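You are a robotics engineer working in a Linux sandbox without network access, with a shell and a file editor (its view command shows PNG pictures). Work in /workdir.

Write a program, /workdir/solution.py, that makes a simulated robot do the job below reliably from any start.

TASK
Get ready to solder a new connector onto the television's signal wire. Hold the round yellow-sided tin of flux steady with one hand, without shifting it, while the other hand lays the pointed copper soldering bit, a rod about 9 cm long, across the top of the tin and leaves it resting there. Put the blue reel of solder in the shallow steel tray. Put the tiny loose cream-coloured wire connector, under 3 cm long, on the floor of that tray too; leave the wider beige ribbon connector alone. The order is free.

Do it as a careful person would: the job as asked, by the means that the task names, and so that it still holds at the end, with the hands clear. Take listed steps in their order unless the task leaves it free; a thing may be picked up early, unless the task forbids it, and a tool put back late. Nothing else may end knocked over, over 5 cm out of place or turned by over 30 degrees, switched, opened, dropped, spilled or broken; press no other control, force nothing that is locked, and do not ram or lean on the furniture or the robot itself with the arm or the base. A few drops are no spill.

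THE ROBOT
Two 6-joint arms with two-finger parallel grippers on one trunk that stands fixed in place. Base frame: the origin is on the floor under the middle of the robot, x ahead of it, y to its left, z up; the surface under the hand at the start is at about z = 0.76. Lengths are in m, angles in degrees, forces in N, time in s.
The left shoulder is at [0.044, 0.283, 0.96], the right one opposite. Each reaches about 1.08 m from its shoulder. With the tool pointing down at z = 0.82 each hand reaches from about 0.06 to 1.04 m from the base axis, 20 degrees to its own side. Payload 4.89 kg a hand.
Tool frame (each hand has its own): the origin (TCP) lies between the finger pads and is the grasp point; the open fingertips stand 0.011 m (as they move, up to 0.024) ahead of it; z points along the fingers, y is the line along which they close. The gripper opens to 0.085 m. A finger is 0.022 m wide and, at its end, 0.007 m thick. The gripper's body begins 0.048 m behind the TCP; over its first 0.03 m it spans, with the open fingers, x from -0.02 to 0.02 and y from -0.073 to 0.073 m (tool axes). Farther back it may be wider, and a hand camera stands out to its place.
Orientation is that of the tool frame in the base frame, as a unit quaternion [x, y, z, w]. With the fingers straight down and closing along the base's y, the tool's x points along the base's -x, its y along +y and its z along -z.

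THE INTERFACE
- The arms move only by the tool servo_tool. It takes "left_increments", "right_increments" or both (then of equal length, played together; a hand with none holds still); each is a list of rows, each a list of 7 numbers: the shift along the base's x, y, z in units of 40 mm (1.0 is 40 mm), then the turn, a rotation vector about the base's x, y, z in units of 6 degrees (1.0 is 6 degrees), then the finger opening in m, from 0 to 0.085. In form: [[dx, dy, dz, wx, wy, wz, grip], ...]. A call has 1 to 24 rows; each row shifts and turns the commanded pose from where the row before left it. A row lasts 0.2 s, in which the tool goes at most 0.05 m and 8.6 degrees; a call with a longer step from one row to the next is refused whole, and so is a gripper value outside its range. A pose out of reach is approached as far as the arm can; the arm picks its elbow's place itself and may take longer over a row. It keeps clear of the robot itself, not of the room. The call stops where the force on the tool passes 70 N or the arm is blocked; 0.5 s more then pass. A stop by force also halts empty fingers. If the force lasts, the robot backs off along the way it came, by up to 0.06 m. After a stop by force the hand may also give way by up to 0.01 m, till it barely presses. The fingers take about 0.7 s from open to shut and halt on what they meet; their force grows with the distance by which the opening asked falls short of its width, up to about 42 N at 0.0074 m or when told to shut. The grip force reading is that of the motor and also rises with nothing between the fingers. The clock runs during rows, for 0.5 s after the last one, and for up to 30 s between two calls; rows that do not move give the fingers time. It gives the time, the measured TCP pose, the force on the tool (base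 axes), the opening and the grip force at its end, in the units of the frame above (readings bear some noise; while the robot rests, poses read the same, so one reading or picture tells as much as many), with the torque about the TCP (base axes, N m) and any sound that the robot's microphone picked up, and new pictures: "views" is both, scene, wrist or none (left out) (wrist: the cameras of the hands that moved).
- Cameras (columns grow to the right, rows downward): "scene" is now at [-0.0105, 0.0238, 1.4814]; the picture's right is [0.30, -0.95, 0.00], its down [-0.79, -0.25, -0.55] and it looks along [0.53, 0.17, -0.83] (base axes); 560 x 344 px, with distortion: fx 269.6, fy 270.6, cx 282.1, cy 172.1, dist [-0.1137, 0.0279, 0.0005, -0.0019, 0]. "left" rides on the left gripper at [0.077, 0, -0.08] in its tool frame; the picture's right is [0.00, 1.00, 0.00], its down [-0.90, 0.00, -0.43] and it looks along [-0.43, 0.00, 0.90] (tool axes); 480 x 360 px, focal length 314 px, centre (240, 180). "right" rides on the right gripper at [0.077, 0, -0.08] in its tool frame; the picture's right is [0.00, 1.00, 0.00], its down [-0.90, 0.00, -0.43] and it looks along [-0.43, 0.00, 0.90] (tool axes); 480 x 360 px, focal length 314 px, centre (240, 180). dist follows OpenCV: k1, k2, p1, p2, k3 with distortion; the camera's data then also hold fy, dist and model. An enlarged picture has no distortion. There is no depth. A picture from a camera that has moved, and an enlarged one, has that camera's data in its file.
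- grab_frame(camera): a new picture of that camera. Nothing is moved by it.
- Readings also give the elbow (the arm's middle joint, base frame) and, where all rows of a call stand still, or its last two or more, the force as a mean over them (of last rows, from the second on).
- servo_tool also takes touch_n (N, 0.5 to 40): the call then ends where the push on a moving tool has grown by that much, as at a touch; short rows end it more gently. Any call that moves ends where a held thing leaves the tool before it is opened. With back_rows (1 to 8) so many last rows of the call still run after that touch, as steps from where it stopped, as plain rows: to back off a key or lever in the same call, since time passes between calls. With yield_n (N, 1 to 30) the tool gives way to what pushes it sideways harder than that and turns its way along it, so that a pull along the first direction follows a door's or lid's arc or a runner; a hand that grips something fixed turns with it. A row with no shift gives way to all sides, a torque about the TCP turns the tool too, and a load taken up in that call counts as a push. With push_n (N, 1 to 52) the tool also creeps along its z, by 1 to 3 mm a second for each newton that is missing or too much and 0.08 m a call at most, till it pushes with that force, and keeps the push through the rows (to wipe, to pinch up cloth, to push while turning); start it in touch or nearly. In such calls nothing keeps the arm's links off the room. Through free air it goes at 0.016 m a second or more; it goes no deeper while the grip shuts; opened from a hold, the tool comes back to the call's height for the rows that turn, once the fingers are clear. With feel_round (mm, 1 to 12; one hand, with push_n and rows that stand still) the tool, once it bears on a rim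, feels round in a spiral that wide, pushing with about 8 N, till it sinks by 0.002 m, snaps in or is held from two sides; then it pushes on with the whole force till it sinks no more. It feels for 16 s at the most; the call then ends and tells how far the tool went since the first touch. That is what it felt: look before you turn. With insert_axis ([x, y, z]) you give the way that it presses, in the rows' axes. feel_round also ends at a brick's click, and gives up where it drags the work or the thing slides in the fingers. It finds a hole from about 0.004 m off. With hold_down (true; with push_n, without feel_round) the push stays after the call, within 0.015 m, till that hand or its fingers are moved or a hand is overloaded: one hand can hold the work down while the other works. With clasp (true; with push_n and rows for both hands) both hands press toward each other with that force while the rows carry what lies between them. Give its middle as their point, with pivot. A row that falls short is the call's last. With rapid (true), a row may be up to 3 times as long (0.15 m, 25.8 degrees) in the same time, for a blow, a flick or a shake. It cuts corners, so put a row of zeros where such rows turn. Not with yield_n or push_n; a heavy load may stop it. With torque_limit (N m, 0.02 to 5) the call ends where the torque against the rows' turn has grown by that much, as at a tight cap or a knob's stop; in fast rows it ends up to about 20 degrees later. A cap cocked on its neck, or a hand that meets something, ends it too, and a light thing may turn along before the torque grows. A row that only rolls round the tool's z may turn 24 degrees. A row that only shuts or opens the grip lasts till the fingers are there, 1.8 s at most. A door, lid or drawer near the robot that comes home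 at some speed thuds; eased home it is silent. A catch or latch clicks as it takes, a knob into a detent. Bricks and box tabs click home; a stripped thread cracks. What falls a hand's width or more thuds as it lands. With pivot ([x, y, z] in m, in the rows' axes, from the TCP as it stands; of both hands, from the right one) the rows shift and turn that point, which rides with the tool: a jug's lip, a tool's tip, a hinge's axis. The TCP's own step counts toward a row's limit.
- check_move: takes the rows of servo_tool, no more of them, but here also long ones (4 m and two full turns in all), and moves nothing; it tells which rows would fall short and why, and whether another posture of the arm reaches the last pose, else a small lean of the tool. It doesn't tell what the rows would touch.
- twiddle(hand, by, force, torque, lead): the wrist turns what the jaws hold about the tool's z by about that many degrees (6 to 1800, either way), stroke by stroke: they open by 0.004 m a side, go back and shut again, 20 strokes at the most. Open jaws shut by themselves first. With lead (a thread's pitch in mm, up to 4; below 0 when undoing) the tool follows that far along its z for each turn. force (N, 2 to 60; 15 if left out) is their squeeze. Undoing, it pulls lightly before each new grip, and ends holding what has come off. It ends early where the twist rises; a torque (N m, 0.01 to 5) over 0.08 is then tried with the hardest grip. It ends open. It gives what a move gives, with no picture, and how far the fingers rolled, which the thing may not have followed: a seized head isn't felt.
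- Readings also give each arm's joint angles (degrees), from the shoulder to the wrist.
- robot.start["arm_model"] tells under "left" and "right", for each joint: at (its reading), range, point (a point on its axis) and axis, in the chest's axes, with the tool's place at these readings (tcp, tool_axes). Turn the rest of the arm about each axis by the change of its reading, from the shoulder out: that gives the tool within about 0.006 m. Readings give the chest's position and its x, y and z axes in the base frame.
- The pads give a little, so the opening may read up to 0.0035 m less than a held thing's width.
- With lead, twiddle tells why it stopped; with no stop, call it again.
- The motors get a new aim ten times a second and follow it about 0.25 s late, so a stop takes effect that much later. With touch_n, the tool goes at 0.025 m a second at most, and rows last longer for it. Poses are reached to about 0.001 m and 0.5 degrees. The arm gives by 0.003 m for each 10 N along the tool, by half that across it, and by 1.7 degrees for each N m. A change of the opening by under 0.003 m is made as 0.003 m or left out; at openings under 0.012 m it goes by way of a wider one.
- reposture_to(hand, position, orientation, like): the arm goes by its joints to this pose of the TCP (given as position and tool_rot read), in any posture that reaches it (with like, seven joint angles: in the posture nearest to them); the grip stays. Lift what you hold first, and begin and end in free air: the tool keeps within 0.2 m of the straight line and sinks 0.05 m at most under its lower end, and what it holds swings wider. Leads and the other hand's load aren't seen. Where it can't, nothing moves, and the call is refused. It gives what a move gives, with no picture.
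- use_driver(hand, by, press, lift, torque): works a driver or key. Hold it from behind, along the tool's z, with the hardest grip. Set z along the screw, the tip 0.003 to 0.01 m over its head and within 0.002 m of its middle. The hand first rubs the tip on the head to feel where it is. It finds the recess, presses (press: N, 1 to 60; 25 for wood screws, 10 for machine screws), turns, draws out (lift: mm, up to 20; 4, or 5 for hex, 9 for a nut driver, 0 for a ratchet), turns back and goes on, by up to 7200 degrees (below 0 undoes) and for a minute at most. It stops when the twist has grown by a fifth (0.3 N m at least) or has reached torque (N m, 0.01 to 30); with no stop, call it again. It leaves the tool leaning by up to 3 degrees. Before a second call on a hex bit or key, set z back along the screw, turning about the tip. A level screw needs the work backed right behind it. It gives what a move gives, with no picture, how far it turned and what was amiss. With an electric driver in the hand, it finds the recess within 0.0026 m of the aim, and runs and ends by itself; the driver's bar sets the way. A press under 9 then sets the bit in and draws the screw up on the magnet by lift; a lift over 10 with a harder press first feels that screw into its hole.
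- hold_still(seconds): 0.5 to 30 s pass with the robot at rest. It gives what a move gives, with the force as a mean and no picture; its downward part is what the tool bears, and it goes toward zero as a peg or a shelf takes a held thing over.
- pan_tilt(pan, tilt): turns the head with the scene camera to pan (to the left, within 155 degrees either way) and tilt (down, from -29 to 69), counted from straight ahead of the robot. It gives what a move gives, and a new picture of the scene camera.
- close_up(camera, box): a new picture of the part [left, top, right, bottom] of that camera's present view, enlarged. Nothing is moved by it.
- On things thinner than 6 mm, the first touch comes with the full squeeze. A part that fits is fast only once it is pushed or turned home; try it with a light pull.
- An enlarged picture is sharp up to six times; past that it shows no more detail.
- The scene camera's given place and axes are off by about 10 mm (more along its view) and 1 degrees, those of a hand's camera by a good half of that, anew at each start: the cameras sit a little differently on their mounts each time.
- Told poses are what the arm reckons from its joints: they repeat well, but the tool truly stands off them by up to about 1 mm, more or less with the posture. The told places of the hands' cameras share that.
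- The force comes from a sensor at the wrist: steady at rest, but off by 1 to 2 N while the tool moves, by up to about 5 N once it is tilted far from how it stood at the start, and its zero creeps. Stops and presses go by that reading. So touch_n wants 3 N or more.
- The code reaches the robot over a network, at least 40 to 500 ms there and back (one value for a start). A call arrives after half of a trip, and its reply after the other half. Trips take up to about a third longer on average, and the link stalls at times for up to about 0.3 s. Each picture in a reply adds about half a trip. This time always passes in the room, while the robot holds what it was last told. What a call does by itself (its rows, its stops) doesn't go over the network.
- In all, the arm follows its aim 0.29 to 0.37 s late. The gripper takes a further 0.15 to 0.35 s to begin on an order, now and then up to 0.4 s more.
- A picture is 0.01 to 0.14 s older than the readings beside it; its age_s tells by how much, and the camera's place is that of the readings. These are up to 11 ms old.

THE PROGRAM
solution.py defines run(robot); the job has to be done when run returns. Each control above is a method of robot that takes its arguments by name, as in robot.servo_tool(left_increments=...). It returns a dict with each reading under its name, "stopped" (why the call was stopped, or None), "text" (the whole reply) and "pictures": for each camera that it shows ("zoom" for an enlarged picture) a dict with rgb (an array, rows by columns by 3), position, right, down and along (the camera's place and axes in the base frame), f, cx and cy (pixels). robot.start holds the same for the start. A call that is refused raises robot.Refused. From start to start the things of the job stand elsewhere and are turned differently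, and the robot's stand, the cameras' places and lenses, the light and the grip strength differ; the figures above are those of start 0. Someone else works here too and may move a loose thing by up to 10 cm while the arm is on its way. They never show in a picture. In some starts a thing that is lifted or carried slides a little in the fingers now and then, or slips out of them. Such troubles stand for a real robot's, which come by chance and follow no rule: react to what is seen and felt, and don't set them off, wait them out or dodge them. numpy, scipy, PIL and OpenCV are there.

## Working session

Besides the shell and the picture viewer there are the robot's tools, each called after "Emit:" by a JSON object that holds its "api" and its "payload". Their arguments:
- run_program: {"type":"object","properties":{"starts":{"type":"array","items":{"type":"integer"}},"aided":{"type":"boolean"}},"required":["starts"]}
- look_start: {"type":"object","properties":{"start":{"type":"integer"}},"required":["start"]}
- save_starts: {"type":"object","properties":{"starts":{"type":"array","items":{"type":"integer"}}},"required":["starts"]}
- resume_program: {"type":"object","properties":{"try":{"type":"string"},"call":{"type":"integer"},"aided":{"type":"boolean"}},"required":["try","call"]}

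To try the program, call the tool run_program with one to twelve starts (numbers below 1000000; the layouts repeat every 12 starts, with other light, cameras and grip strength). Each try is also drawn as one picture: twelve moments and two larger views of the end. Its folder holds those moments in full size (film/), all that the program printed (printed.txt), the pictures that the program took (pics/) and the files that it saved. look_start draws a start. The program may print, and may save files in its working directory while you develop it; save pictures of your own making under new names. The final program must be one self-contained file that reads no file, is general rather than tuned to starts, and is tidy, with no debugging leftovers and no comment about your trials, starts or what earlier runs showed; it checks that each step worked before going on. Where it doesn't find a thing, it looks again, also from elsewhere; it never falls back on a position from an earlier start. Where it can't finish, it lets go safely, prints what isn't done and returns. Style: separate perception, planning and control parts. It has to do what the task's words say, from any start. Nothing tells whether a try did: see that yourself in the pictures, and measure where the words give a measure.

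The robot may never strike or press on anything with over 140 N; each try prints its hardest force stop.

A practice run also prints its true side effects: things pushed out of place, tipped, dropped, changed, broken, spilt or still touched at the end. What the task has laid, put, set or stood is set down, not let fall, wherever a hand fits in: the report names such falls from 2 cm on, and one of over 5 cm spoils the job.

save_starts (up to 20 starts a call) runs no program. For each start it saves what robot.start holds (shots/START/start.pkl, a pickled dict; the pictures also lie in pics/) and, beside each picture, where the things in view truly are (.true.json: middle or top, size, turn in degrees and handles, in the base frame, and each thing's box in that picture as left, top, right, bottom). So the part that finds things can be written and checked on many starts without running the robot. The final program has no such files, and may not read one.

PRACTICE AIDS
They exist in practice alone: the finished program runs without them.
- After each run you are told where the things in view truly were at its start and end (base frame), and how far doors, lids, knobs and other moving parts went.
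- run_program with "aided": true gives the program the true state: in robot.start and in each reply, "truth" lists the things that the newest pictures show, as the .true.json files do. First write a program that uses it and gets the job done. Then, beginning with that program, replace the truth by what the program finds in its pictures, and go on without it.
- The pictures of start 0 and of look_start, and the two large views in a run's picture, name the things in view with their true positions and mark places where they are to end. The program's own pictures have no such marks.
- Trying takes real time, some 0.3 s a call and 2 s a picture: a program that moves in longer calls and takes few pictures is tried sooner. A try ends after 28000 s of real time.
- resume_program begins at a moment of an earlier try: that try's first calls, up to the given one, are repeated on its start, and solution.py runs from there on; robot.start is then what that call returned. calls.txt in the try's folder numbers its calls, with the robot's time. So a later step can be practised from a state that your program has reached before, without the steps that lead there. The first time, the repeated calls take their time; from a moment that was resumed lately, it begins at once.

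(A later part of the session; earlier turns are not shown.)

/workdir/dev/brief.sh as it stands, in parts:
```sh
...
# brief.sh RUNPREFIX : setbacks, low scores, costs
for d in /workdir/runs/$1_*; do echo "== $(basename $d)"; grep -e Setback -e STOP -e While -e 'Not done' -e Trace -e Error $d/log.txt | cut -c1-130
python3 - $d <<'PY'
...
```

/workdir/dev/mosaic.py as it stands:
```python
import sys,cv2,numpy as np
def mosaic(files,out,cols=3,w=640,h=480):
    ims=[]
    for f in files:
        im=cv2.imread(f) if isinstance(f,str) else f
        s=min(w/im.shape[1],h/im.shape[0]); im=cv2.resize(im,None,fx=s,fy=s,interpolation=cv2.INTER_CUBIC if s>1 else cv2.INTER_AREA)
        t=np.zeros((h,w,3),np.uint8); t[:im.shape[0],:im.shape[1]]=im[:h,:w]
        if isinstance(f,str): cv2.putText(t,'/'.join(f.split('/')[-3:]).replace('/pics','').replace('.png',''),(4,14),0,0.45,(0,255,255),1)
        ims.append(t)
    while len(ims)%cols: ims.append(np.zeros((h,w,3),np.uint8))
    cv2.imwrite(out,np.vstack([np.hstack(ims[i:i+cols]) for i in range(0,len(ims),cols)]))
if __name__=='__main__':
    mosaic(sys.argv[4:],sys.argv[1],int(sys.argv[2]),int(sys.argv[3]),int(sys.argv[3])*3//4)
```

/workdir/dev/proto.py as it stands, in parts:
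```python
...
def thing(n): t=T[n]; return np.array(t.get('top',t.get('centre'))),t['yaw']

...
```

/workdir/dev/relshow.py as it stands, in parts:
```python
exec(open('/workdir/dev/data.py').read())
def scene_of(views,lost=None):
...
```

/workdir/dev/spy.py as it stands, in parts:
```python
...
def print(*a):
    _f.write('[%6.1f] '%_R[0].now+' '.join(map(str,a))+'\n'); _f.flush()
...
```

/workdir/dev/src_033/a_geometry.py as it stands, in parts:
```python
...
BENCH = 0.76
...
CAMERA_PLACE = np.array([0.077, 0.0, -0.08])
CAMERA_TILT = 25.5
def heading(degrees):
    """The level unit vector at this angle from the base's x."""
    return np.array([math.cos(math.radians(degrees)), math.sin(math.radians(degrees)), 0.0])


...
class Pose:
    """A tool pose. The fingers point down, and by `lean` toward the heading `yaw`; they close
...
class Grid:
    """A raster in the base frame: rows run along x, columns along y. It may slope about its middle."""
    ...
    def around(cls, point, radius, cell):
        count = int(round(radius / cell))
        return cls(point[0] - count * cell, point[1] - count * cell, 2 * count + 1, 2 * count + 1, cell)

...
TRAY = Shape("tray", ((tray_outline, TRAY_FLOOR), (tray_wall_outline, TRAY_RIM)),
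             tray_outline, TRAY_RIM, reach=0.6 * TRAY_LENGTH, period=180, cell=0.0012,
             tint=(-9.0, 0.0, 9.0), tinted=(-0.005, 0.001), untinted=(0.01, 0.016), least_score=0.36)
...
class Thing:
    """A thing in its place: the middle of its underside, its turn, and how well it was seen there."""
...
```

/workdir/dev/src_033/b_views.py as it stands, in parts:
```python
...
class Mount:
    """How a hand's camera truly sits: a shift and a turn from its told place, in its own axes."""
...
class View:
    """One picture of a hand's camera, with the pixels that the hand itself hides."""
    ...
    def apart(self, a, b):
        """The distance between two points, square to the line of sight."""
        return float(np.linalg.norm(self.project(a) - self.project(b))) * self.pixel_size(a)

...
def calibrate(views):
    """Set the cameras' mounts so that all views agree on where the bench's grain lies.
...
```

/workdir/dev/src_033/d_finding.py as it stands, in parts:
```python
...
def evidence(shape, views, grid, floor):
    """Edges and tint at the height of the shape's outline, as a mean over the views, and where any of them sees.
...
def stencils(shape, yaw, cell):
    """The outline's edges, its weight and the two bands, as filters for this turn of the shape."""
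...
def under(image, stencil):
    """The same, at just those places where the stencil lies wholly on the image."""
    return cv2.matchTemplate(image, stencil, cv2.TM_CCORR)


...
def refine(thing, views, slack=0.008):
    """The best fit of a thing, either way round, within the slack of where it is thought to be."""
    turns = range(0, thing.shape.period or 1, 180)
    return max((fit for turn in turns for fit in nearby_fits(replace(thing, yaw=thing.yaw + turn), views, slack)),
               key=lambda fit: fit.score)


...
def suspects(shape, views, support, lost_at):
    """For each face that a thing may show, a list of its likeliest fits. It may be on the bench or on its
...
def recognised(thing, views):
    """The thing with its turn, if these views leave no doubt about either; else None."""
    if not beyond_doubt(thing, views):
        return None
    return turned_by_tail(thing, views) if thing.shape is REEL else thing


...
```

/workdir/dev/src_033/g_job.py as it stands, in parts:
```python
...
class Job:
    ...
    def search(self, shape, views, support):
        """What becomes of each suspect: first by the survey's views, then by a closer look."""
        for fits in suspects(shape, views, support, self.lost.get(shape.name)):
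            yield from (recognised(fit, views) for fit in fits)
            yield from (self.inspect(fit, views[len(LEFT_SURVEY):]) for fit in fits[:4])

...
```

View /workdir/runs/033_start56/film.png

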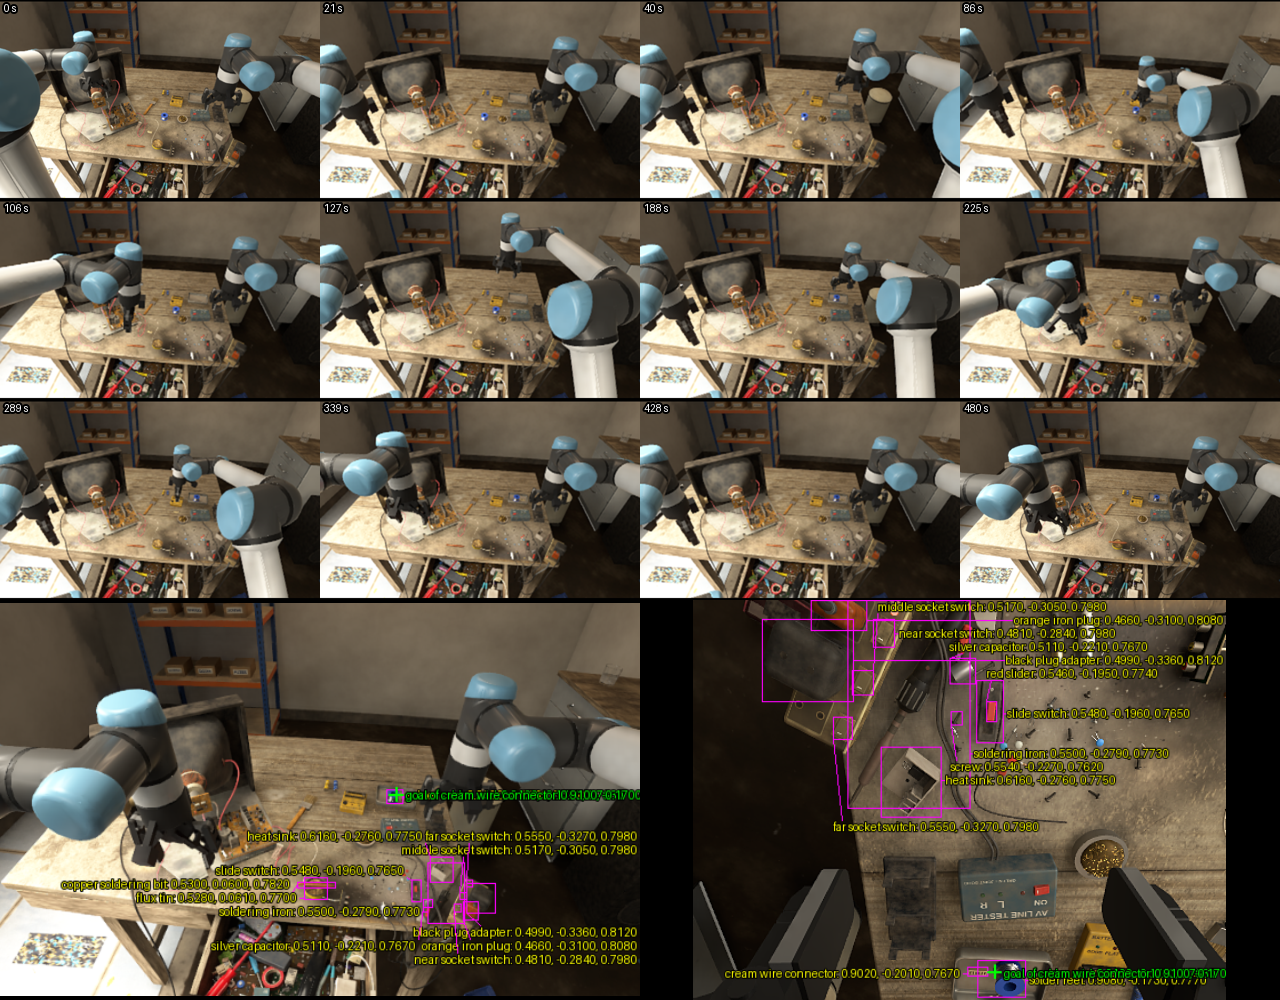

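```bash
cd /workdir; cat runs/033_start62/calls.txt | awk '{printf "%s %s %s; ", $1,$2,$4}'; echo; ls runs/033_start62/pics | grep png | tr '\n' ' '; echo; cat runs/033_start56/calls.txt | awk '{printf "%s %s %s; ", $1,$2,substr($4,1,2)}'; echo;  ls runs/033_start56/pics | grep png | tr '\n' ' '
```

```text
1 2.0 servo_tool; 2 4.7 servo_tool; 3 5.9 servo_tool; 4 6.1 grab_frame; 5 8.2 servo_tool; 6 8.4 grab_frame; 7 10.6 servo_tool; 8 10.7 grab_frame; 9 12.9 servo_tool; 10 13.0 grab_frame; 11 15.2 servo_tool; 12 15.3 grab_frame; 13 16.9 servo_tool; 14 17.1 grab_frame; 15 21.6 servo_tool; 16 23.5 servo_tool; 17 23.7 grab_frame; 18 25.6 servo_tool; 19 25.8 grab_frame; 20 27.4 servo_tool; 21 27.5 grab_frame; 22 30.3 servo_tool; 23 30.4 grab_frame; 24 32.4 servo_tool; 25 32.6 grab_frame; 26 34.5 servo_tool; 27 34.7 grab_frame; 28 36.8 servo_tool; 29 37.0 grab_frame; 30 39.3 servo_tool; 31 39.5 grab_frame; 32 41.2 servo_tool; 33 41.4 grab_frame; 34 43.7 servo_tool; 35 43.8 grab_frame; 36 76.0 servo_tool; 37 76.1 close_up; 38 77.5 servo_tool; 39 77.6 close_up; 40 78.8 servo_tool; 41 81.8 servo_tool; 42 83.3 servo_tool; 43 88.2 servo_tool; 44 88.3 close_up; 45 90.2 servo_tool; 46 94.9 servo_tool; 47 97.6 servo_tool; 48 99.7 servo_tool; 49 101.4 servo_tool; 50 102.7 servo_tool; 51 105.1 servo_tool; 52 107.3 servo_tool; 53 108.6 servo_tool; 54 108.7 grab_frame; 55 110.9 servo_tool; 56 111.0 grab_frame; 57 113.1 servo_tool; 58 113.3 grab_frame; 59 115.5 servo_tool; 60 115.6 grab_frame; 61 117.8 servo_tool; 62 117.9 grab_frame; 63 119.5 servo_tool; 64 119.6 grab_frame; 65 124.2 servo_tool; 66 126.0 servo_tool; 67 126.2 grab_frame; 68 128.1 servo_tool; 69 128.3 grab_frame; 70 129.8 servo_tool; 71 130.0 grab_frame; 72 132.8 servo_tool; 73 132.9 grab_frame; 74 134.7 servo_tool; 75 134.8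 grab_frame; 76 136.8 servo_tool; 77 136.9 grab_frame; 78 138.9 servo_tool; 79 139.0 grab_frame; 80 141.3 servo_tool; 81 141.5 grab_frame; 82 143.3 servo_tool; 83 143.4 grab_frame; 84 145.6 servo_tool; 85 145.8 grab_frame; 86 178.7 servo_tool; 87 178.8 close_up; 88 180.2 servo_tool; 89 180.4 close_up; 90 181.5 servo_tool; 91 184.6 servo_tool; 92 186.9 servo_tool; 93 191.6 servo_tool; 94 191.8 close_up; 95 195.5 servo_tool; 96 196.9 servo_tool; 97 198.6 servo_tool; 98 199.8 servo_tool; 99 201.3 servo_tool; 100 201.4 close_up; 101 201.7 close_up; 102 211.5 servo_tool; 103 211.7 close_up; 104 213.1 servo_tool; 105 213.3 close_up; 106 214.6 servo_tool; 107 217.6 servo_tool; 108 219.0 servo_tool; 109 224.7 servo_tool; 110 225.7 servo_tool; 111 225.9 close_up; 112 229.8 servo_tool; 113 231.2 servo_tool; 114 232.9 servo_tool; 115 234.1 servo_tool; 116 237.0 servo_tool; 117 237.1 close_up; 118 237.5 close_up; 119 240.4 servo_tool; 120 243.7 servo_tool; 121 243.9 close_up; 122 245.4 servo_tool; 123 245.6 close_up; 124 247.0 servo_tool; 125 250.0 servo_tool; 126 251.5 servo_tool; 127 253.1 servo_tool; 128 256.6 servo_tool; 129 256.8 close_up; 130 258.1 servo_tool; 131 258.3 close_up; 132 259.4 servo_tool; 133 262.5 servo_tool; 134 264.0 servo_tool; 135 269.2 servo_tool; 136 271.1 servo_tool; 137 272.6 servo_tool; 138 274.2 servo_tool; 139 275.7 servo_tool; 140 277.1 servo_tool; 141 278.8 servo_tool; 142 283.3 servo_tool; 143 284.7 servo_tool; 144 286.3 servo_tool; 145 286.5 close_up; 146 287.0 close_up; 147 290.5 servo_tool; 148 293.8 servo_tool; 
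000_left.png 000_right.png 000_scene.png 005_left.png 007_left.png 009_left.png 012_left.png 014_left.png 016_left.png 020_right.png 022_right.png 025_right.png 027_right.png 030_right.png 032_right.png 034_right.png 037_right.png 039_right.png 041_right.png 044_zoom.png 046_zoom.png 053_zoom.png 066_left.png 068_left.png 071_left.png 073_left.png 075_left.png 078_left.png 082_right.png 084_right.png 086_right.png 089_right.png 091_right.png 093_right.png 095_right.png 098_right.png 100_right.png 102_right.png 105_zoom.png 107_zoom.png 113_zoom.png 119_zoom.png 120_zoom.png 123_zoom.png 126_zoom.png 133_zoom.png 140_zoom.png 141_zoom.png 144_zoom.png 146_zoom.png 153_zoom.png 155_zoom.png 171_zoom.png 172_zoom.png 
1 1.4 se; 2 4.0 se; 3 5.2 se; 4 5.4 gr; 5 7.5 se; 6 7.7 gr; 7 9.8 se; 8 10.0 gr; 9 12.1 se; 10 12.4 gr; 11 14.5 se; 12 14.7 gr; 13 16.2 se; 14 16.4 gr; 15 20.9 se; 16 22.7 se; 17 22.9 gr; 18 24.8 se; 19 25.0 gr; 20 26.5 se; 21 26.7 gr; 22 29.4 se; 23 29.6 gr; 24 31.3 se; 25 31.5 gr; 26 33.4 se; 27 33.5 gr; 28 35.7 se; 29 35.9 gr; 30 38.2 se; 31 38.4 gr; 32 40.1 se; 33 40.2 gr; 34 42.5 se; 35 42.6 gr; 36 74.7 se; 37 74.9 cl; 38 76.2 se; 39 76.4 cl; 40 77.6 se; 41 80.6 se; 42 82.2 se; 43 84.8 se; 44 86.4 se; 45 88.0 se; 46 89.6 se; 47 90.7 se; 48 93.3 se; 49 95.5 se; 50 96.7 se; 51 96.9 gr; 52 98.8 se; 53 99.0 gr; 54 101.1 se; 55 101.3 gr; 56 103.4 se; 57 103.6 gr; 58 105.7 se; 59 105.8 gr; 60 107.4 se; 61 107.5 gr; 62 112.3 se; 63 114.1 se; 64 114.2 gr; 65 116.2 se; 66 116.3 gr; 67 117.9 se; 68 118.0 gr; 69 120.8 se; 70 120.9 gr; 71 122.7 se; 72 122.8 gr; 73 124.7 se; 74 124.9 gr; 75 127.0 se; 76 127.2 gr; 77 129.5 se; 78 129.7 gr; 79 131.4 se; 80 131.6 gr; 81 133.7 se; 82 133.9 gr; 83 166.2 se; 84 166.4 cl; 85 167.7 se; 86 167.9 cl; 87 169.0 se; 88 172.0 se; 89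 174.3 se; 90 178.1 se; 91 178.3 cl; 92 182.1 se; 93 183.5 se; 94 185.1 se; 95 186.3 se; 96 187.7 se; 97 187.9 cl; 98 188.2 cl; 99 194.6 se; 100 194.8 cl; 101 196.2 se; 102 196.4 cl; 103 197.6 se; 104 200.6 se; 105 202.0 se; 106 206.4 se; 107 208.0 se; 108 209.2 se; 109 210.8 se; 110 211.9 se; 111 214.9 se; 112 217.2 se; 113 218.2 se; 114 218.4 gr; 115 220.3 se; 116 220.5 gr; 117 222.6 se; 118 222.8 gr; 119 224.9 se; 120 225.1 gr; 121 227.2 se; 122 227.3 gr; 123 228.9 se; 124 229.0 gr; 125 233.6 se; 126 235.4 se; 127 235.6 gr; 128 237.5 se; 129 237.6 gr; 130 239.2 se; 131 239.3 gr; 132 242.0 se; 133 242.2 gr; 134 243.9 se; 135 244.1 gr; 136 246.0 se; 137 246.2 gr; 138 248.2 se; 139 248.4 gr; 140 250.7 se; 141 250.8 gr; 142 252.6 se; 143 252.7 gr; 144 254.9 se; 145 255.0 gr; 146 289.3 se; 147 289.5 cl; 148 290.9 se; 149 291.1 cl; 150 292.3 se; 151 295.3 se; 152 296.9 se; 153 300.9 se; 154 301.1 cl; 155 305.0 se; 156 306.4 se; 157 308.1 se; 158 309.3 se; 159 311.3 se; 160 311.5 cl; 161 311.9 cl; 162 315.6 se; 163 318.7 se; 164 318.9 cl; 165 320.4 se; 166 320.6 cl; 167 321.9 se; 168 324.9 se; 169 326.6 se; 170 328.0 se; 171 329.4 se; 172 331.1 se; 173 332.7 se; 174 333.9 se; 175 338.1 se; 176 339.1 se; 177 339.3 gr; 178 341.2 se; 179 341.4 gr; 180 343.5 se; 181 343.7 gr; 182 345.8 se; 183 346.0 gr; 184 348.1 se; 185 348.2 gr; 186 349.8 se; 187 349.9 gr; 188 354.5 se; 189 356.3 se; 190 356.5 gr; 191 358.4 se; 192 358.5 gr; 193 360.1 se; 194 360.2 gr; 195 362.9 se; 196 363.1 gr; 197 364.9 se; 198 365.0 gr; 199 366.9 se; 200 367.1 gr; 201 369.2 se; 202 369.4 gr; 203 371.7 se; 204 371.9 gr; 205 373.6 se; 206 373.8 gr; 207 375.9 se; 208 376.1 gr; 209 390.1 se; 210 390.3 cl; 211 392.6 se; 212 392.8 cl; 213 395.1 se; 214 395.2 cl; 215 427.7 se; 216 430.8 se; 217 431.0 cl; 218 432.6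 se; 219 432.7 cl; 220 434.1 se; 221 437.1 se; 222 438.7 se; 223 440.3 se; 224 443.7 se; 225 443.9 cl; 226 445.2 se; 227 445.4 cl; 228 446.6 se; 229 449.6 se; 230 451.0 se; 231 456.2 se; 232 457.8 se; 233 459.7 se; 234 461.3 se; 235 462.7 se; 236 464.1 se; 237 465.7 se; 238 470.1 se; 239 471.4 se; 240 473.1 se; 241 473.2 cl; 242 473.8 cl; 243 477.3 se; 244 479.6 se; 
000_left.png 000_right.png 000_scene.png 005_left.png 007_left.png 009_left.png 012_left.png 014_left.png 016_left.png 020_right.png 022_right.png 025_right.png 027_right.png 029_right.png 032_right.png 034_right.png 036_right.png 039_right.png 041_right.png 044_zoom.png 046_zoom.png 061_left.png 064_left.png 066_left.png 068_left.png 071_left.png 073_left.png 077_right.png 079_right.png 081_right.png 084_right.png 086_right.png 088_right.png 090_right.png 093_right.png 095_right.png 097_right.png 100_zoom.png 102_zoom.png 108_zoom.png 115_zoom.png 116_zoom.png 118_zoom.png 120_zoom.png 134_left.png 136_left.png 138_left.png 141_left.png 143_left.png 145_left.png 148_right.png 151_right.png 153_right.png 155_right.png 157_right.png 159_right.png 161_right.png 164_right.png 166_right.png 168_right.png 171_zoom.png 173_zoom.png 178_zoom.png 185_zoom.png 186_zoom.png 189_zoom.png 191_zoom.png 204_left.png 206_left.png 208_left.png 210_left.png 212_left.png 214_left.png 217_right.png 220_right.png 222_right.png 224_right.png 226_right.png 228_right.png 230_right.png 232_right.png 234_right.png 236_right.png 239_zoom.png 241_zoom.png 243_zoom.png 247_zoom.png 249_zoom.png 255_zoom.png 257_zoom.png 272_zoom.png 273_zoom.png 
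```

```bash
cd /workdir && python3 -c "
from PIL import Image, ImageDraw
fs=['033_start62/pics/044_zoom','033_start62/pics/046_zoom','033_start62/pics/053_zoom','033_start62/pics/113_zoom','033_start62/pics/141_zoom','033_start62/pics/171_zoom','033_start56/pics/186_zoom','033_start56/pics/272_zoom','033_start56/pics/247_zoom']
m=Image.new('RGB',(1440,1080))
for i,f in enumerate(fs):
    im=Image.open('runs/'+f+'.png').convert('RGB').resize((480,360)); ImageDraw.Draw(im).text((4,4),f,fill=(255,255,0)); m.paste(im,((i%3)*480,(i//3)*360))
m.save('view/m.png')"
```

```text
(no output)
```

View /workdir/view/m.png

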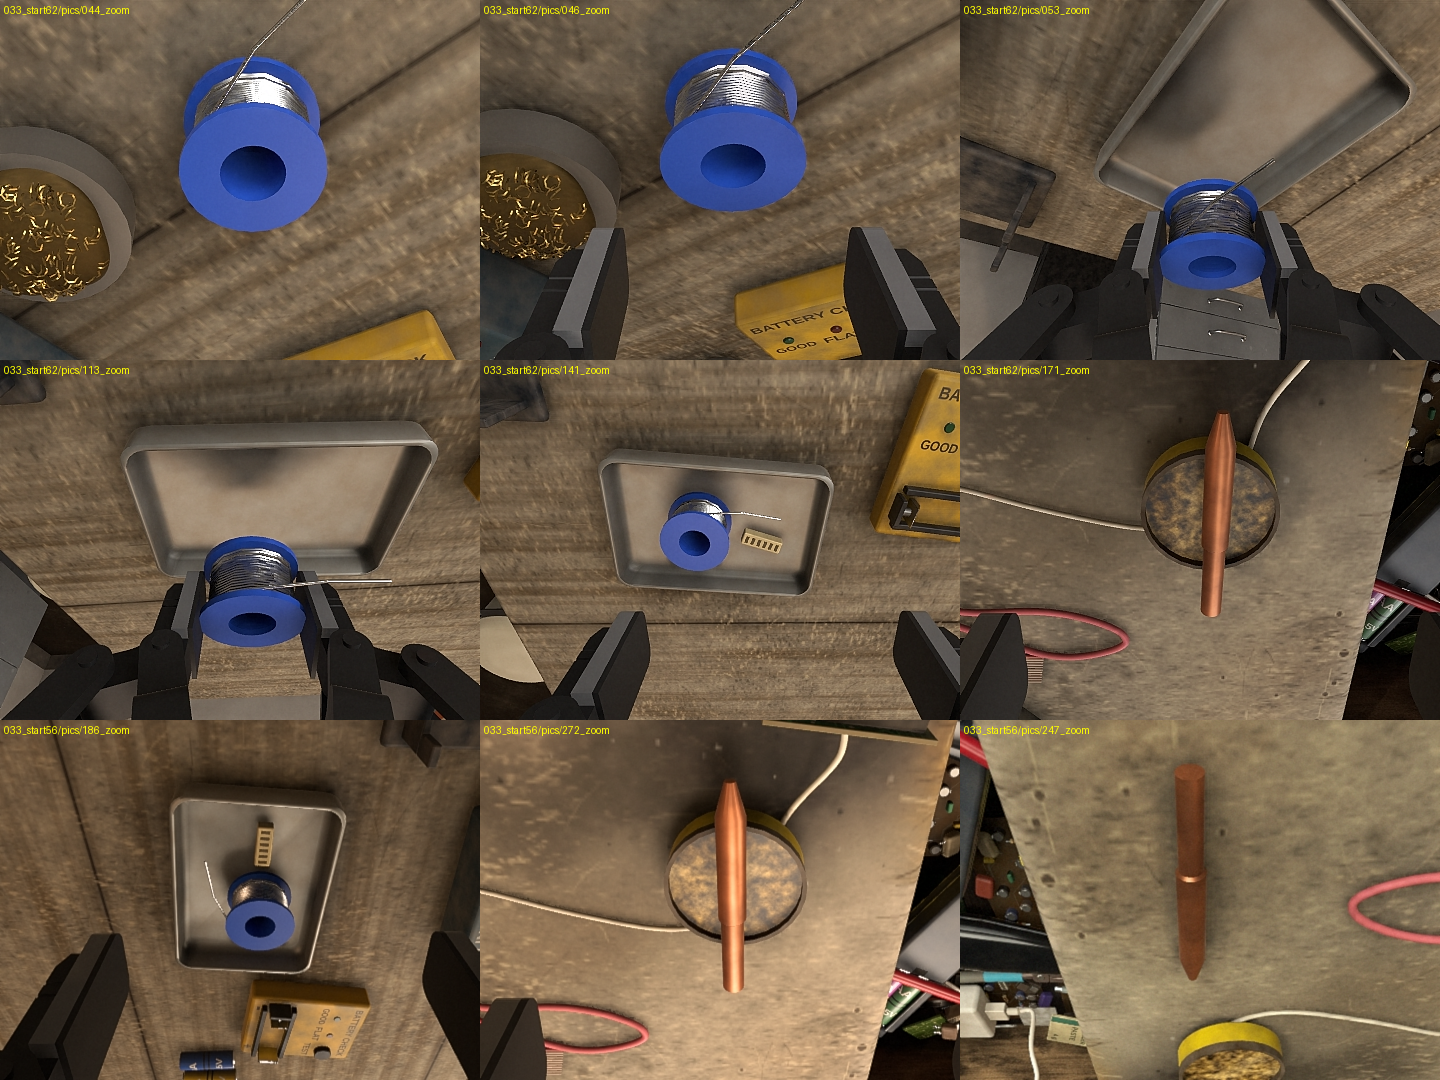

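```bash
cd /workdir && cat runs/033_start62/pics/053_zoom.json; echo; cat runs/033_start62/pics/020_right.json; echo; cat > dev/offline.py <<'EOF'
import glob, json, sys
from PIL import Image
exec(''.join(open(f).read() for f in sorted(glob.glob('/workdir/src/*.py'))))
def load(path, mount, opening=0.085):
    d = json.load(open(path + '.json')); d = d.get('camera', d) if isinstance(d.get('camera'), dict) else d
    d['rgb'] = np.array(Image.open(path + '.png').convert('RGB'))
    return d
EOF
```

```text
{"position": [0.8002, -0.149, 0.8807], "right": [0.845, 0.5347, 0.003], "down": [0.3607, -0.5742, 0.7349], "along": [0.3946, -0.6199, -0.6781], "f": 313.5, "cx": 240.0, "cy": 180.0, "age_s": 0.084}
{"position": [0.4294, -0.0939, 1.1122], "right": [-0.5706, 0.8212, 0.0028], "down": [0.7919, 0.5494, 0.2665], "along": [0.2174, 0.1543, -0.9638], "f": 313.5, "cx": 240.0, "cy": 180.0, "age_s": 0.085}
```

```bash
cd /workdir && cat > dev/offline.py <<'EOF'
import glob, json, sys
from PIL import Image
exec(''.join(open(f).read() for f in sorted(glob.glob('/workdir/src/*.py'))))
def load(path, mount, opening=0.085):
    d = json.load(open(path + '.json'))
    d['rgb'] = np.array(Image.open(path + '.png').convert('RGB'))
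    t = math.radians(CAMERA_TILT)
    cam_in_tool = np.column_stack([[0,1,0],[-math.cos(t),0,-math.sin(t)],[-math.sin(t),0,math.cos(t)]])
    axes = np.column_stack([d['right'], d['down'], d['along']]) @ cam_in_tool.T
    xyz = np.array(d['position']) - axes @ CAMERA_PLACE
    pose = Pose(xyz, math.degrees(math.atan2(-axes[0, 1], axes[1, 1])), math.degrees(math.asin(-axes[2, 0])))
    return View(d, mount, pose, opening)
def survey(run):
    m = {'left': Mount(), 'right': Mount()}
    fs = [f[:-4] for f in sorted(glob.glob(run + '/pics/*.png')) if not f.split('/')[-1].startswith('000')][:16]
    views = [load(f, m[f.split('_')[-1]]) for f in fs]
    print('cal', calibrate(views))
    return m, views
EOF
cat > /tmp/t.py <<'EOF'
exec(open('/workdir/dev/offline.py').read())
run='/workdir/runs/033_start62'
m,views=survey(run)
tray=next(filter(None,(recognised(f,views) for fits in suspects(TRAY,views,None,None) for f in fits)))
print(tray.foot,tray.yaw,tray.score)
for n,o in (('053',0.04),('113',0.04),('133',0.009),('141',0.085)):
    v=load(run+'/pics/%s_zoom'%n,m['right'],o)
    s=refine(tray,[v],0.015)
    grid=Grid.around(tray.foot,TRAY.margin,TRAY.cell)
    ea,eb,tint,seen=cv2.split(evidence(TRAY,[v],grid,BENCH))
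    la,lb,line,ti,un=stencils(TRAY,tray.yaw,grid.cell)
    S=lambda a,b: float((a*b).sum())
    print(n,v.pose,s.foot-tray.foot,s.score,v.apart(s.middle,tray.middle),'edges',(S(ea,la)+S(eb,lb))/max(S(seen,line),.6),'seen',S(seen,line),'contrast',S(tint,ti)/S(seen,ti)-S(tint,un)/S(seen,un))
EOF
python3 /tmp/t.py
```

```text
cal 1213
[ 0.85758623 -0.21925227  0.76      ] 84.57948404312151 0.6350239515304565
053 Pose(xyz=array([ 0.85441903, -0.2344407 ,  0.83502223]), yaw=-57.675146100229625, lean=21.80077229882458) [0.0018 0.0156 0.    ] 0.31755271553993225 0.014252684230167961 edges 0.4684308178253483 seen 0.8323314189910889 contrast 0.2442409122748126
113 Pose(xyz=array([ 0.85415901, -0.23043136,  0.83493125]), yaw=-6.11367237364821, lean=22.08873140835731) [-2.76362915e-03 -6.12213135e-05  0.00000000e+00] 0.4955075979232788 0.0019451983161743254 edges 0.48808829140732757 seen 0.8513391017913818 contrast 1.154983984165391
133 Pose(xyz=array([ 0.87092223, -0.19017627,  0.83660693]), yaw=70.37276938947166, lean=0.37054159475933723) [ 0.00234169 -0.00111546  0.        ] 0.725088357925415 0.002587272520508596 edges 0.6276724629285794 seen 0.6403113603591919 contrast 2.005253676168298
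141 Pose(xyz=array([ 0.83175471, -0.18960301,  0.89044927]), yaw=0.04010703910834209, lean=10.109318288356356) [-0.00031967 -0.00020279  0.        ] 0.648222804069519 0.0003505501156141222 edges 0.645445317029953 seen 1.0 contrast 1.520533123526028
```

```bash
cd /workdir && cat dev/data.py; cat dev/spy.py; nproc; ls runs | wc -l; ls runs/*/views.pkl | wc -l
```

```text
import sys,glob,pickle,math,numpy as np,cv2,os,time
from scipy.spatial.transform import Rotation
ns={}
for f in sorted(glob.glob('/workdir/src/*.py')):
    exec(compile(open(f).read(),f,'exec'),globals())
def pose_of(v):
    e=Rotation.from_quat(v['quat']).as_matrix()
    return Pose(np.array(v['tcp']),math.degrees(math.atan2(-e[0,1],e[1,1])),math.degrees(math.asin(-e[2,0])))
def load(run,cal=True):
    raw=pickle.load(open(run+'/views.pkl','rb')); M={'left':Mount(),'right':Mount()}
    cf=run+'/mounts.pkl'
    if cal and os.path.exists(cf):
        for k,e in pickle.load(open(cf,'rb')).items(): M[k].error=e
    out=[]
    for v in raw:
        w=View(v['pic'],M[v['hand']],pose_of(v),v['width']); w.tag=v['tag']; w.hand=v['hand']; w.pose=pose_of(v); w.width=v['width']; w.zoom=v['zoom']
        w.truth={t['name']+(' top' if 'top' in t else ''):t for t in (v.get('truth') or [])}; out.append(w)
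    return out,M
RUNS=sorted(glob.glob('/workdir/runs/00[67]_*'),key=lambda r:int(r.split('start')[1]))
def bgr(rgb): return np.clip(rgb[...,::-1],0,255).astype('u1').copy()
sys.path.insert(0,'/workdir/dev')
from mosaic import mosaic


# ---- development only: logging ----
import pickle as _pk, builtins as _b, traceback as _tb, time as _time
_LOG=[]; _T={}; _f=open('log.txt','w'); _R=[None]
def print(*a):
    _f.write('[%6.1f] '%_R[0].now+' '.join(map(str,a))+'\n'); _f.flush()
class _Spy:
    def __init__(s,r): s._r=r; s.start=r.start; s.Refused=r.Refused; s.truth=r.start.get('truth'); s.now=0.0; s.n=0
    def __getattr__(s,k):
        f=getattr(s._r,k)
        def g(**kw):
            r=f(**kw); s.n+=1
            if r.get('pictures'): s.truth=r.get('truth')
            s.now=r.get('time',s.now)
            if r.get('stopped') and 'as much as was asked' not in r['stopped']: print('STOP call',s.n,r['stopped'][:200])
            return r
        return g
_look0=Hand.look
def _look(s,at=None,radius=0.0,**kw):
    import inspect
    v=_look0(s,at,radius,**kw)
    tag='/'.join(f.function for f in inspect.stack(0)[1:4][::-1])
    _LOG.append(dict(tag=tag,hand=s.side,pic=dict(rgb=v.rgb.astype('u1'),position=v.told_place,right=v.told_axes[:,0],down=v.told_axes[:,1],along=v.told_axes[:,2],f=v.f,cx=v.centre[0]+.5,cy=v.centre[1]+.5),
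        truth=s.robot.truth,tcp=s.pose.xyz,quat=s.rotation.as_quat(),width=s.width,zoom=at is not None,call=s.robot.n,time=s.robot.now)); v.number=len(_LOG)-1
    _M[s.side]=s.mount
    return v
_M={}
Hand.look=_look
_run0=run
def run(robot):
    _R[0]=_Spy(robot); t=_time.time()
    try: _run0(_R[0])
    except Exception: print(_tb.format_exc()); raise
    finally:
        print('END real %.0f s, calls %d, pictures %d'%(_time.time()-t,_R[0].n,len(_LOG)))
        _pk.dump(_LOG,open('views.pkl','wb')); _pk.dump({k:m.error for k,m in _M.items()},open('mounts.pkl','wb'))
def _wrap(name,after,owner=None):
    f=getattr(owner,name) if owner else globals()[name]
    def g(*a,**k):
        r=f(*a,**k); after(r,*a,**k); return r
    setattr(owner,name,g) if owner else globals().__setitem__(name,g)
def _nm(t): return t.shape.name+('@%d'%t.shape.pitch if t.shape.pitch else '')
_wrap('recognised',lambda r,t,v: print('  suspect',_nm(t),t.foot.round(4),round((r or t).yaw),round(t.score,2),len(v),'ok' if r else '-'))
def _rf(r,t,v,slack=None):
    if slack: print('  recheck',t.shape.name,v[0].number,((r.foot-t.foot)*1000).round(1),round(wrap(r.yaw-t.yaw),1),round(r.score,2))
_wrap('refine',_rf)
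_wrap('plan_transfer',lambda p,g,s,relief,f: print('  plan cost %.2f put %.2f '%(grasp_cost(p[0],relief),grasp_cost(p[1],relief,0.06,release_opening(p[1]))),'yaw %.0f -> %.0f lean %.0f'%(p[0].pose.yaw,p[1].pose.yaw,p[0].pose.lean),'opening',p[0].opening,'at',p[1].thing.foot.round(3),round(p[1].thing.yaw)))
_wrap('plan_carry',lambda p,r,g,*a: print('  carry rise',' '.join('%.0f'%((q.xyz[2]-g.pose.xyz[2])*1000) for q in p)))
_wrap('plan_laying',lambda p,b,t,s,f: print('  lay costs %.2f %.2f %.2f'%(grasp_cost(p[0],s.without(b)),grasp_cost(p[1],s.without(b,t)),grasp_cost(p[2],s.without(b,t))),'wait %.2f'%grasp_cost(replace(p[1],pose=waiting_pose(p[1])),s.without(b,t)),'yaws',[round(g.pose.yaw) for g in p]))
_wrap('laying_grasp',lambda p,b,r,f: print('  laying grasp cost %.2f'%p[1],_nm(b)))
_wrap('grip',lambda w,h,o: print('  grip',h.side,round(o,4),'->',w,h.reading[h.side+'_grasp_force']),Hand)
_sd0=Job.set_down
def _sd(job,hand,pose,**k):
    _sd0(job,hand,pose,**k); print('  set down, above plan %.4f'%(hand.pose.xyz[2]-pose.xyz[2]))
Job.set_down=_sd
2
115
89
```

```bash
cd /workdir && cat > dev/traytest.py <<'EOF'
exec(open('/workdir/dev/data.py').read())
import re
def parts(thing,view,slack=0.015):
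    out=[]
    shape=thing.shape
    grid = Grid.around(thing.foot, shape.margin + slack, shape.cell)
    edge_a, edge_b, tint, seen = cv2.split(evidence(shape, [view], grid, BENCH))
    for yaw in thing.yaw + shape.yaw_step * np.linspace(-1, 1, 9):
        la,lb,line,ti,un = stencils(shape, yaw, grid.cell)
        e=(under(edge_a,la)+under(edge_b,lb))/np.maximum(under(seen,line),0.6)
        c=under(tint,ti)/np.maximum(under(seen,ti),0.2)-under(tint,un)/np.maximum(under(seen,un),0.2)
        out.append((e,c))
    return np.array(out)
rows=[]
for run in sorted(glob.glob('/workdir/runs/025_*')+glob.glob('/workdir/runs/01[6-9]_*')):
    if not os.path.exists(run+'/views.pkl'): continue
    log=open(run+'/log.txt').read()
    m=re.search(r'suspect tray \[\s*(\S+)\s+(\S+)\s+(\S+)\s*\] (\S+) \S+ \d+ ok',log)
    if not m: continue
    tray=Thing(TRAY,np.array([float(m.group(i)) for i in (1,2,3)]),float(m.group(4)))
    vs,M=load(run)
    for n in re.findall(r'recheck tray (\d+)',log):
        v=vs[int(n)]
        p=parts(tray,v); res=[]
        for fl in (0,0.6,0.7,1):
            s=(p[:,0]*np.clip(p[:,1],fl,1)).max(0); r,c=np.unravel_index(s.argmax(),s.shape); h=len(s)//2
            res+= [s.max(),math.hypot(r-h,c-h)*1.2]
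        # displaced hypotheses: best score within the accepted slack
        w=[]
        for d in (0.02,0.04,0.07):
          for a in range(0,360,90):
            q=parts(replace(tray,foot=tray.foot+d*heading(tray.yaw+a)),v)
            ww=[]
            for fl in (0,0.6,0.7,1):
                s=(q[:,0]*np.clip(q[:,1],fl,1)).max(0); r,c=np.unravel_index(s.argmax(),s.shape); h=len(s)//2
                ww.append(s.max() if math.hypot(r-h,c-h)*1.2<8 else 0)
            w.append(ww)
        rows.append(res+list(np.max(w,0))+[v.pose.lean])
rows=np.array(rows); np.set_printoptions(precision=2,suppress=True,linewidth=160)
print(len(rows))
for i,fl in enumerate((0,0.6,0.7,1)):
    print(fl,'present low',np.sort(rows[:,2*i])[:6],'far',np.sort(rows[:,2*i+1])[-5:],'absent high',np.sort(rows[:,8+i])[-8:])
EOF
time python3 dev/traytest.py
```

```text
97
0 present low [-0.    0.    0.03  0.09  0.12  0.45] far [15.65 16.01 19.53 21.23 22.06] absent high [0.6  0.6  0.61 0.62 0.64 0.64 0.65 0.69]
0.6 present low [0.06 0.07 0.08 0.12 0.13 0.45] far [11.06 16.01 16.71 18.32 20.44] absent high [0.6  0.6  0.61 0.62 0.64 0.64 0.65 0.69]
0.7 present low [0.07 0.08 0.1  0.12 0.15 0.45] far [11.06 16.01 16.71 18.32 20.44] absent high [0.6  0.6  0.61 0.62 0.64 0.64 0.65 0.69]
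1 present low [0.11 0.11 0.14 0.14 0.21 0.5 ] far [11.06 16.71 18.32 20.44 22.06] absent high [0.6  0.6  0.61 0.62 0.64 0.64 0.65 0.69]
real	3m23.816s
user	3m21.919s
sys	0m1.330s
```

```bash
cd /workdir && python3 - <<'EOF'
s=open('dev/traytest.py').read()
s=s.replace("""    m=re.search(r'suspect tray \\[\\s*(\\S+)\\s+(\\S+)\\s+(\\S+)\\s*\\] (\\S+) \\S+ \\d+ ok',log)
    if not m: continue
    tray=Thing(TRAY,np.array([float(m.group(i)) for i in (1,2,3)]),float(m.group(4)))
""","")
s=s.replace("""        v=vs[int(n)]
""","""        v=vs[int(n)]
        m=re.findall(r'suspect tray \\[\\s*(\\S+)\\s+(\\S+)\\s+(\\S+)\\s*\\] (\\S+) \\S+ \\d+ ok',log[:log.index('recheck tray '+n+' ')])
        if not m: continue
        tray=Thing(TRAY,np.array([float(x) for x in m[-1][:3]]),float(m[-1][3]))
""")
s=s.replace("        rows.append(res+","        if res[0]<0.45 or np.max(w)>0.3: print(run[-11:],n,np.round(res,2),np.max(w,0).round(2),np.argmax(w,0),round(v.pose.lean))\n        rows.append(res+")
open('dev/traytest.py','w').write(s)
EOF
time python3 dev/traytest.py
```

```text
019_start31 20 [0.71 2.68 0.71 2.68 0.71 2.68 0.71 2.68] [0.23 0.23 0.24 0.34] [ 7  7 10 10] 0
019_start31 22 [0.72 2.4  0.72 2.4  0.72 2.4  0.72 2.4 ] [0.51 0.51 0.51 0.51] [2 2 2 2] 10
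019_start32 17 [0.67 1.2  0.67 1.2  0.67 1.2  0.67 1.2 ] [0.01 0.   0.   0.52] [9 0 0 1] 10
019_start32 20 [0.62 1.2  0.62 1.2  0.62 1.2  0.62 1.2 ] [0.32 0.32 0.32 0.27] [10 10 10  7] 0
019_start33 17 [0.7 0.  0.7 0.  0.7 0.  0.7 0. ] [0.49 0.49 0.49 0.49] [1 1 1 1] 10
019_start33 20 [0.67 1.2  0.67 1.2  0.67 1.2  0.67 1.2 ] [0.23 0.23 0.23 0.31] [10 10 10 10] 0
019_start33 22 [0.65 1.2  0.65 1.2  0.65 1.2  0.65 1.2 ] [0.32 0.32 0.32 0.32] [7 7 7 7] 10
019_start34 17 [0.69 0.   0.69 0.   0.69 0.   0.69 0.  ] [0.57 0.57 0.57 0.57] [1 1 1 1] 10
019_start34 22 [0.69 0.   0.69 0.   0.69 0.   0.69 0.  ] [0.57 0.57 0.57 0.57] [1 1 1 1] 10
019_start35 20 [0.74 1.2  0.74 1.2  0.74 1.2  0.74 1.2 ] [0.6 0.6 0.6 0.6] [2 2 2 2] 0
019_start36 33 [ 0.12 16.01  0.12 16.01  0.12 16.01  0.14 22.06] [0 0 0 0] [0 0 0 0] 0
019_start36 67 [0.63 0.   0.63 0.   0.63 0.   0.63 0.  ] [0.32 0.32 0.32 0.32] [4 4 4 4] 0
019_start36 69 [0.69 0.   0.69 0.   0.69 0.   0.69 0.  ] [0.33 0.33 0.33 0.33] [4 4 4 4] 10
019_start37 15 [0.51 2.68 0.51 2.68 0.51 2.68 0.51 2.68] [0.33 0.33 0.33 0.33] [7 7 7 7] 0
019_start37 17 [0.7 1.2 0.7 1.2 0.7 1.2 0.7 1.2] [0.51 0.51 0.51 0.51] [1 1 1 1] 10
019_start37 20 [0.71 1.2  0.71 1.2  0.71 1.2  0.71 1.2 ] [0.28 0.28 0.28 0.33] [10 10 10 10] 0
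019_start38 15 [0.45 2.4  0.45 2.4  0.45 2.4  0.53 2.4 ] [0.26 0.26 0.26 0.24] [3 3 3 8] 22
019_start38 17 [0.71 2.4  0.71 2.4  0.71 2.4  0.71 2.4 ] [0.53 0.53 0.53 0.53] [1 1 1 1] 10
019_start38 22 [0.7 1.2 0.7 1.2 0.7 1.2 0.7 1.2] [0.55 0.55 0.55 0.55] [1 1 1 1] 10
019_start39 20 [0.74 0.   0.74 0.   0.74 0.   0.74 0.  ] [0.55 0.55 0.55 0.42] [2 2 2 4] 0
019_start40 20 [0.71 2.68 0.71 2.68 0.71 2.68 0.71 2.68] [0.64 0.64 0.64 0.64] [2 2 2 2] 12
019_start41 17 [0.69 1.7  0.69 1.7  0.69 1.7  0.69 1.7 ] [0.48 0.48 0.48 0.48] [1 1 1 1] 10
019_start41 20 [0.69 1.7  0.69 1.7  0.69 1.7  0.69 1.7 ] [0.57 0.57 0.57 0.58] [2 2 2 2] 12
019_start41 22 [0.71 0.   0.71 0.   0.71 0.   0.71 0.  ] [0.48 0.48 0.48 0.49] [1 1 1 1] 10
025_start42 20 [0.64 1.2  0.64 1.2  0.64 1.2  0.64 1.2 ] [0.36 0.36 0.36 0.36] [6 6 6 6] 10
025_start42 23 [0.62 2.68 0.62 2.68 0.62 2.68 0.62 2.68] [0.3  0.3  0.3  0.35] [10 10 10  7] 0
025_start42 25 [0.7 1.7 0.7 1.7 0.7 1.7 0.7 1.7] [0.34 0.34 0.34 0.34] [7 7 7 7] 10
025_start43 20 [0.72 1.7  0.72 1.7  0.72 1.7  0.72 1.7 ] [0.38 0.38 0.38 0.38] [6 6 6 6] 10
025_start43 23 [0.71 1.2  0.71 1.2  0.71 1.2  0.71 1.2 ] [0.65 0.65 0.65 0.65] [2 2 2 2] 21
025_start43 25 [0.7 0.  0.7 0.  0.7 0.  0.7 0. ] [0.21 0.21 0.21 0.58] [5 5 5 1] 10
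025_start44 38 [0.62 1.7  0.62 1.7  0.62 1.7  0.62 1.7 ] [0.32 0.32 0.32 0.32] [6 6 6 6] 10
025_start44 41 [0.71 3.79 0.71 3.79 0.71 3.79 0.71 3.79] [0.24 0.24 0.24 0.32] [10 10 10 10] 0
025_start46 23 [0.68 2.68 0.68 2.68 0.68 2.68 0.68 2.68] [0.64 0.64 0.64 0.64] [2 2 2 2] 12
025_start47 20 [0.71 0.   0.71 0.   0.71 0.   0.71 0.  ] [0.51 0.51 0.51 0.51] [1 1 1 1] 10
025_start47 23 [0.72 1.7  0.72 1.7  0.72 1.7  0.72 1.7 ] [0.26 0.26 0.26 0.3 ] [ 8  8  8 11] 12
025_start47 25 [0.71 1.2  0.71 1.2  0.71 1.2  0.71 1.2 ] [0.52 0.52 0.52 0.52] [1 1 1 1] 10
025_start48 23 [0.71 3.79 0.71 3.79 0.71 3.79 0.71 3.79] [0.62 0.62 0.62 0.62] [2 2 2 2] 12
025_start49 41 [0.73 2.68 0.73 2.68 0.73 2.68 0.73 2.68] [0.24 0.24 0.24 0.33] [10 10 10 10] 0
025_start49 43 [0.73 2.68 0.73 2.68 0.73 2.68 0.73 2.68] [0.52 0.52 0.52 0.53] [2 2 2 2] 10
025_start50 18 [0.51 1.2  0.51 1.2  0.51 1.2  0.53 2.68] [0.42 0.42 0.42 0.47] [4 4 4 1] 22
025_start50 20 [0.7 0.  0.7 0.  0.7 0.  0.7 0. ] [0.55 0.55 0.55 0.55] [1 1 1 1] 10
025_start50 25 [0.73 2.4  0.73 2.4  0.73 2.4  0.73 2.4 ] [0.5  0.5  0.5  0.51] [1 1 1 1] 10
025_start51 38 [0.69 1.2  0.69 1.2  0.69 1.2  0.69 1.2 ] [0.35 0.35 0.35 0.36] [4 4 4 4] 10
025_start51 41 [0.75 1.2  0.75 1.2  0.75 1.2  0.75 1.2 ] [0.69 0.69 0.69 0.69] [2 2 2 2] 12
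025_start52 20 [0.7 0.  0.7 0.  0.7 0.  0.7 0. ] [0.53 0.53 0.53 0.53] [1 1 1 1] 10
025_start52 23 [0.7 0.  0.7 0.  0.7 0.  0.7 0. ] [0.54 0.54 0.54 0.54] [2 2 2 2] 12
025_start52 25 [0.72 0.   0.72 0.   0.72 0.   0.72 0.  ] [0.54 0.54 0.54 0.54] [1 1 1 1] 10
025_start53 20 [0.71 1.2  0.71 1.2  0.71 1.2  0.71 1.2 ] [0.6 0.6 0.6 0.6] [1 1 1 1] 10
025_start53 23 [0.68 1.2  0.68 1.2  0.68 1.2  0.68 1.2 ] [0.36 0.36 0.36 0.43] [4 4 4 1] 12
025_start53 25 [0.72 1.7  0.72 1.7  0.72 1.7  0.72 1.7 ] [0.61 0.61 0.61 0.61] [1 1 1 1] 10
97
0 present low [0.12 0.45 0.5  0.51 0.51 0.51] far [ 3.6   3.79  3.79  6.12 16.01] absent high [0.6  0.6  0.61 0.62 0.64 0.64 0.65 0.69]
0.6 present low [0.12 0.45 0.5  0.51 0.51 0.51] far [ 3.6   3.79  3.79  6.12 16.01] absent high [0.6  0.6  0.61 0.62 0.64 0.64 0.65 0.69]
0.7 present low [0.12 0.45 0.5  0.51 0.51 0.51] far [ 3.6   3.79  3.79  6.12 16.01] absent high [0.6  0.6  0.61 0.62 0.64 0.64 0.65 0.69]
1 present low [0.14 0.5  0.51 0.51 0.51 0.52] far [ 3.6   3.79  3.79  6.12 22.06] absent high [0.6  0.6  0.61 0.62 0.64 0.64 0.65 0.69]
real	3m23.915s
user	3m20.236s
sys	0m3.004s
```

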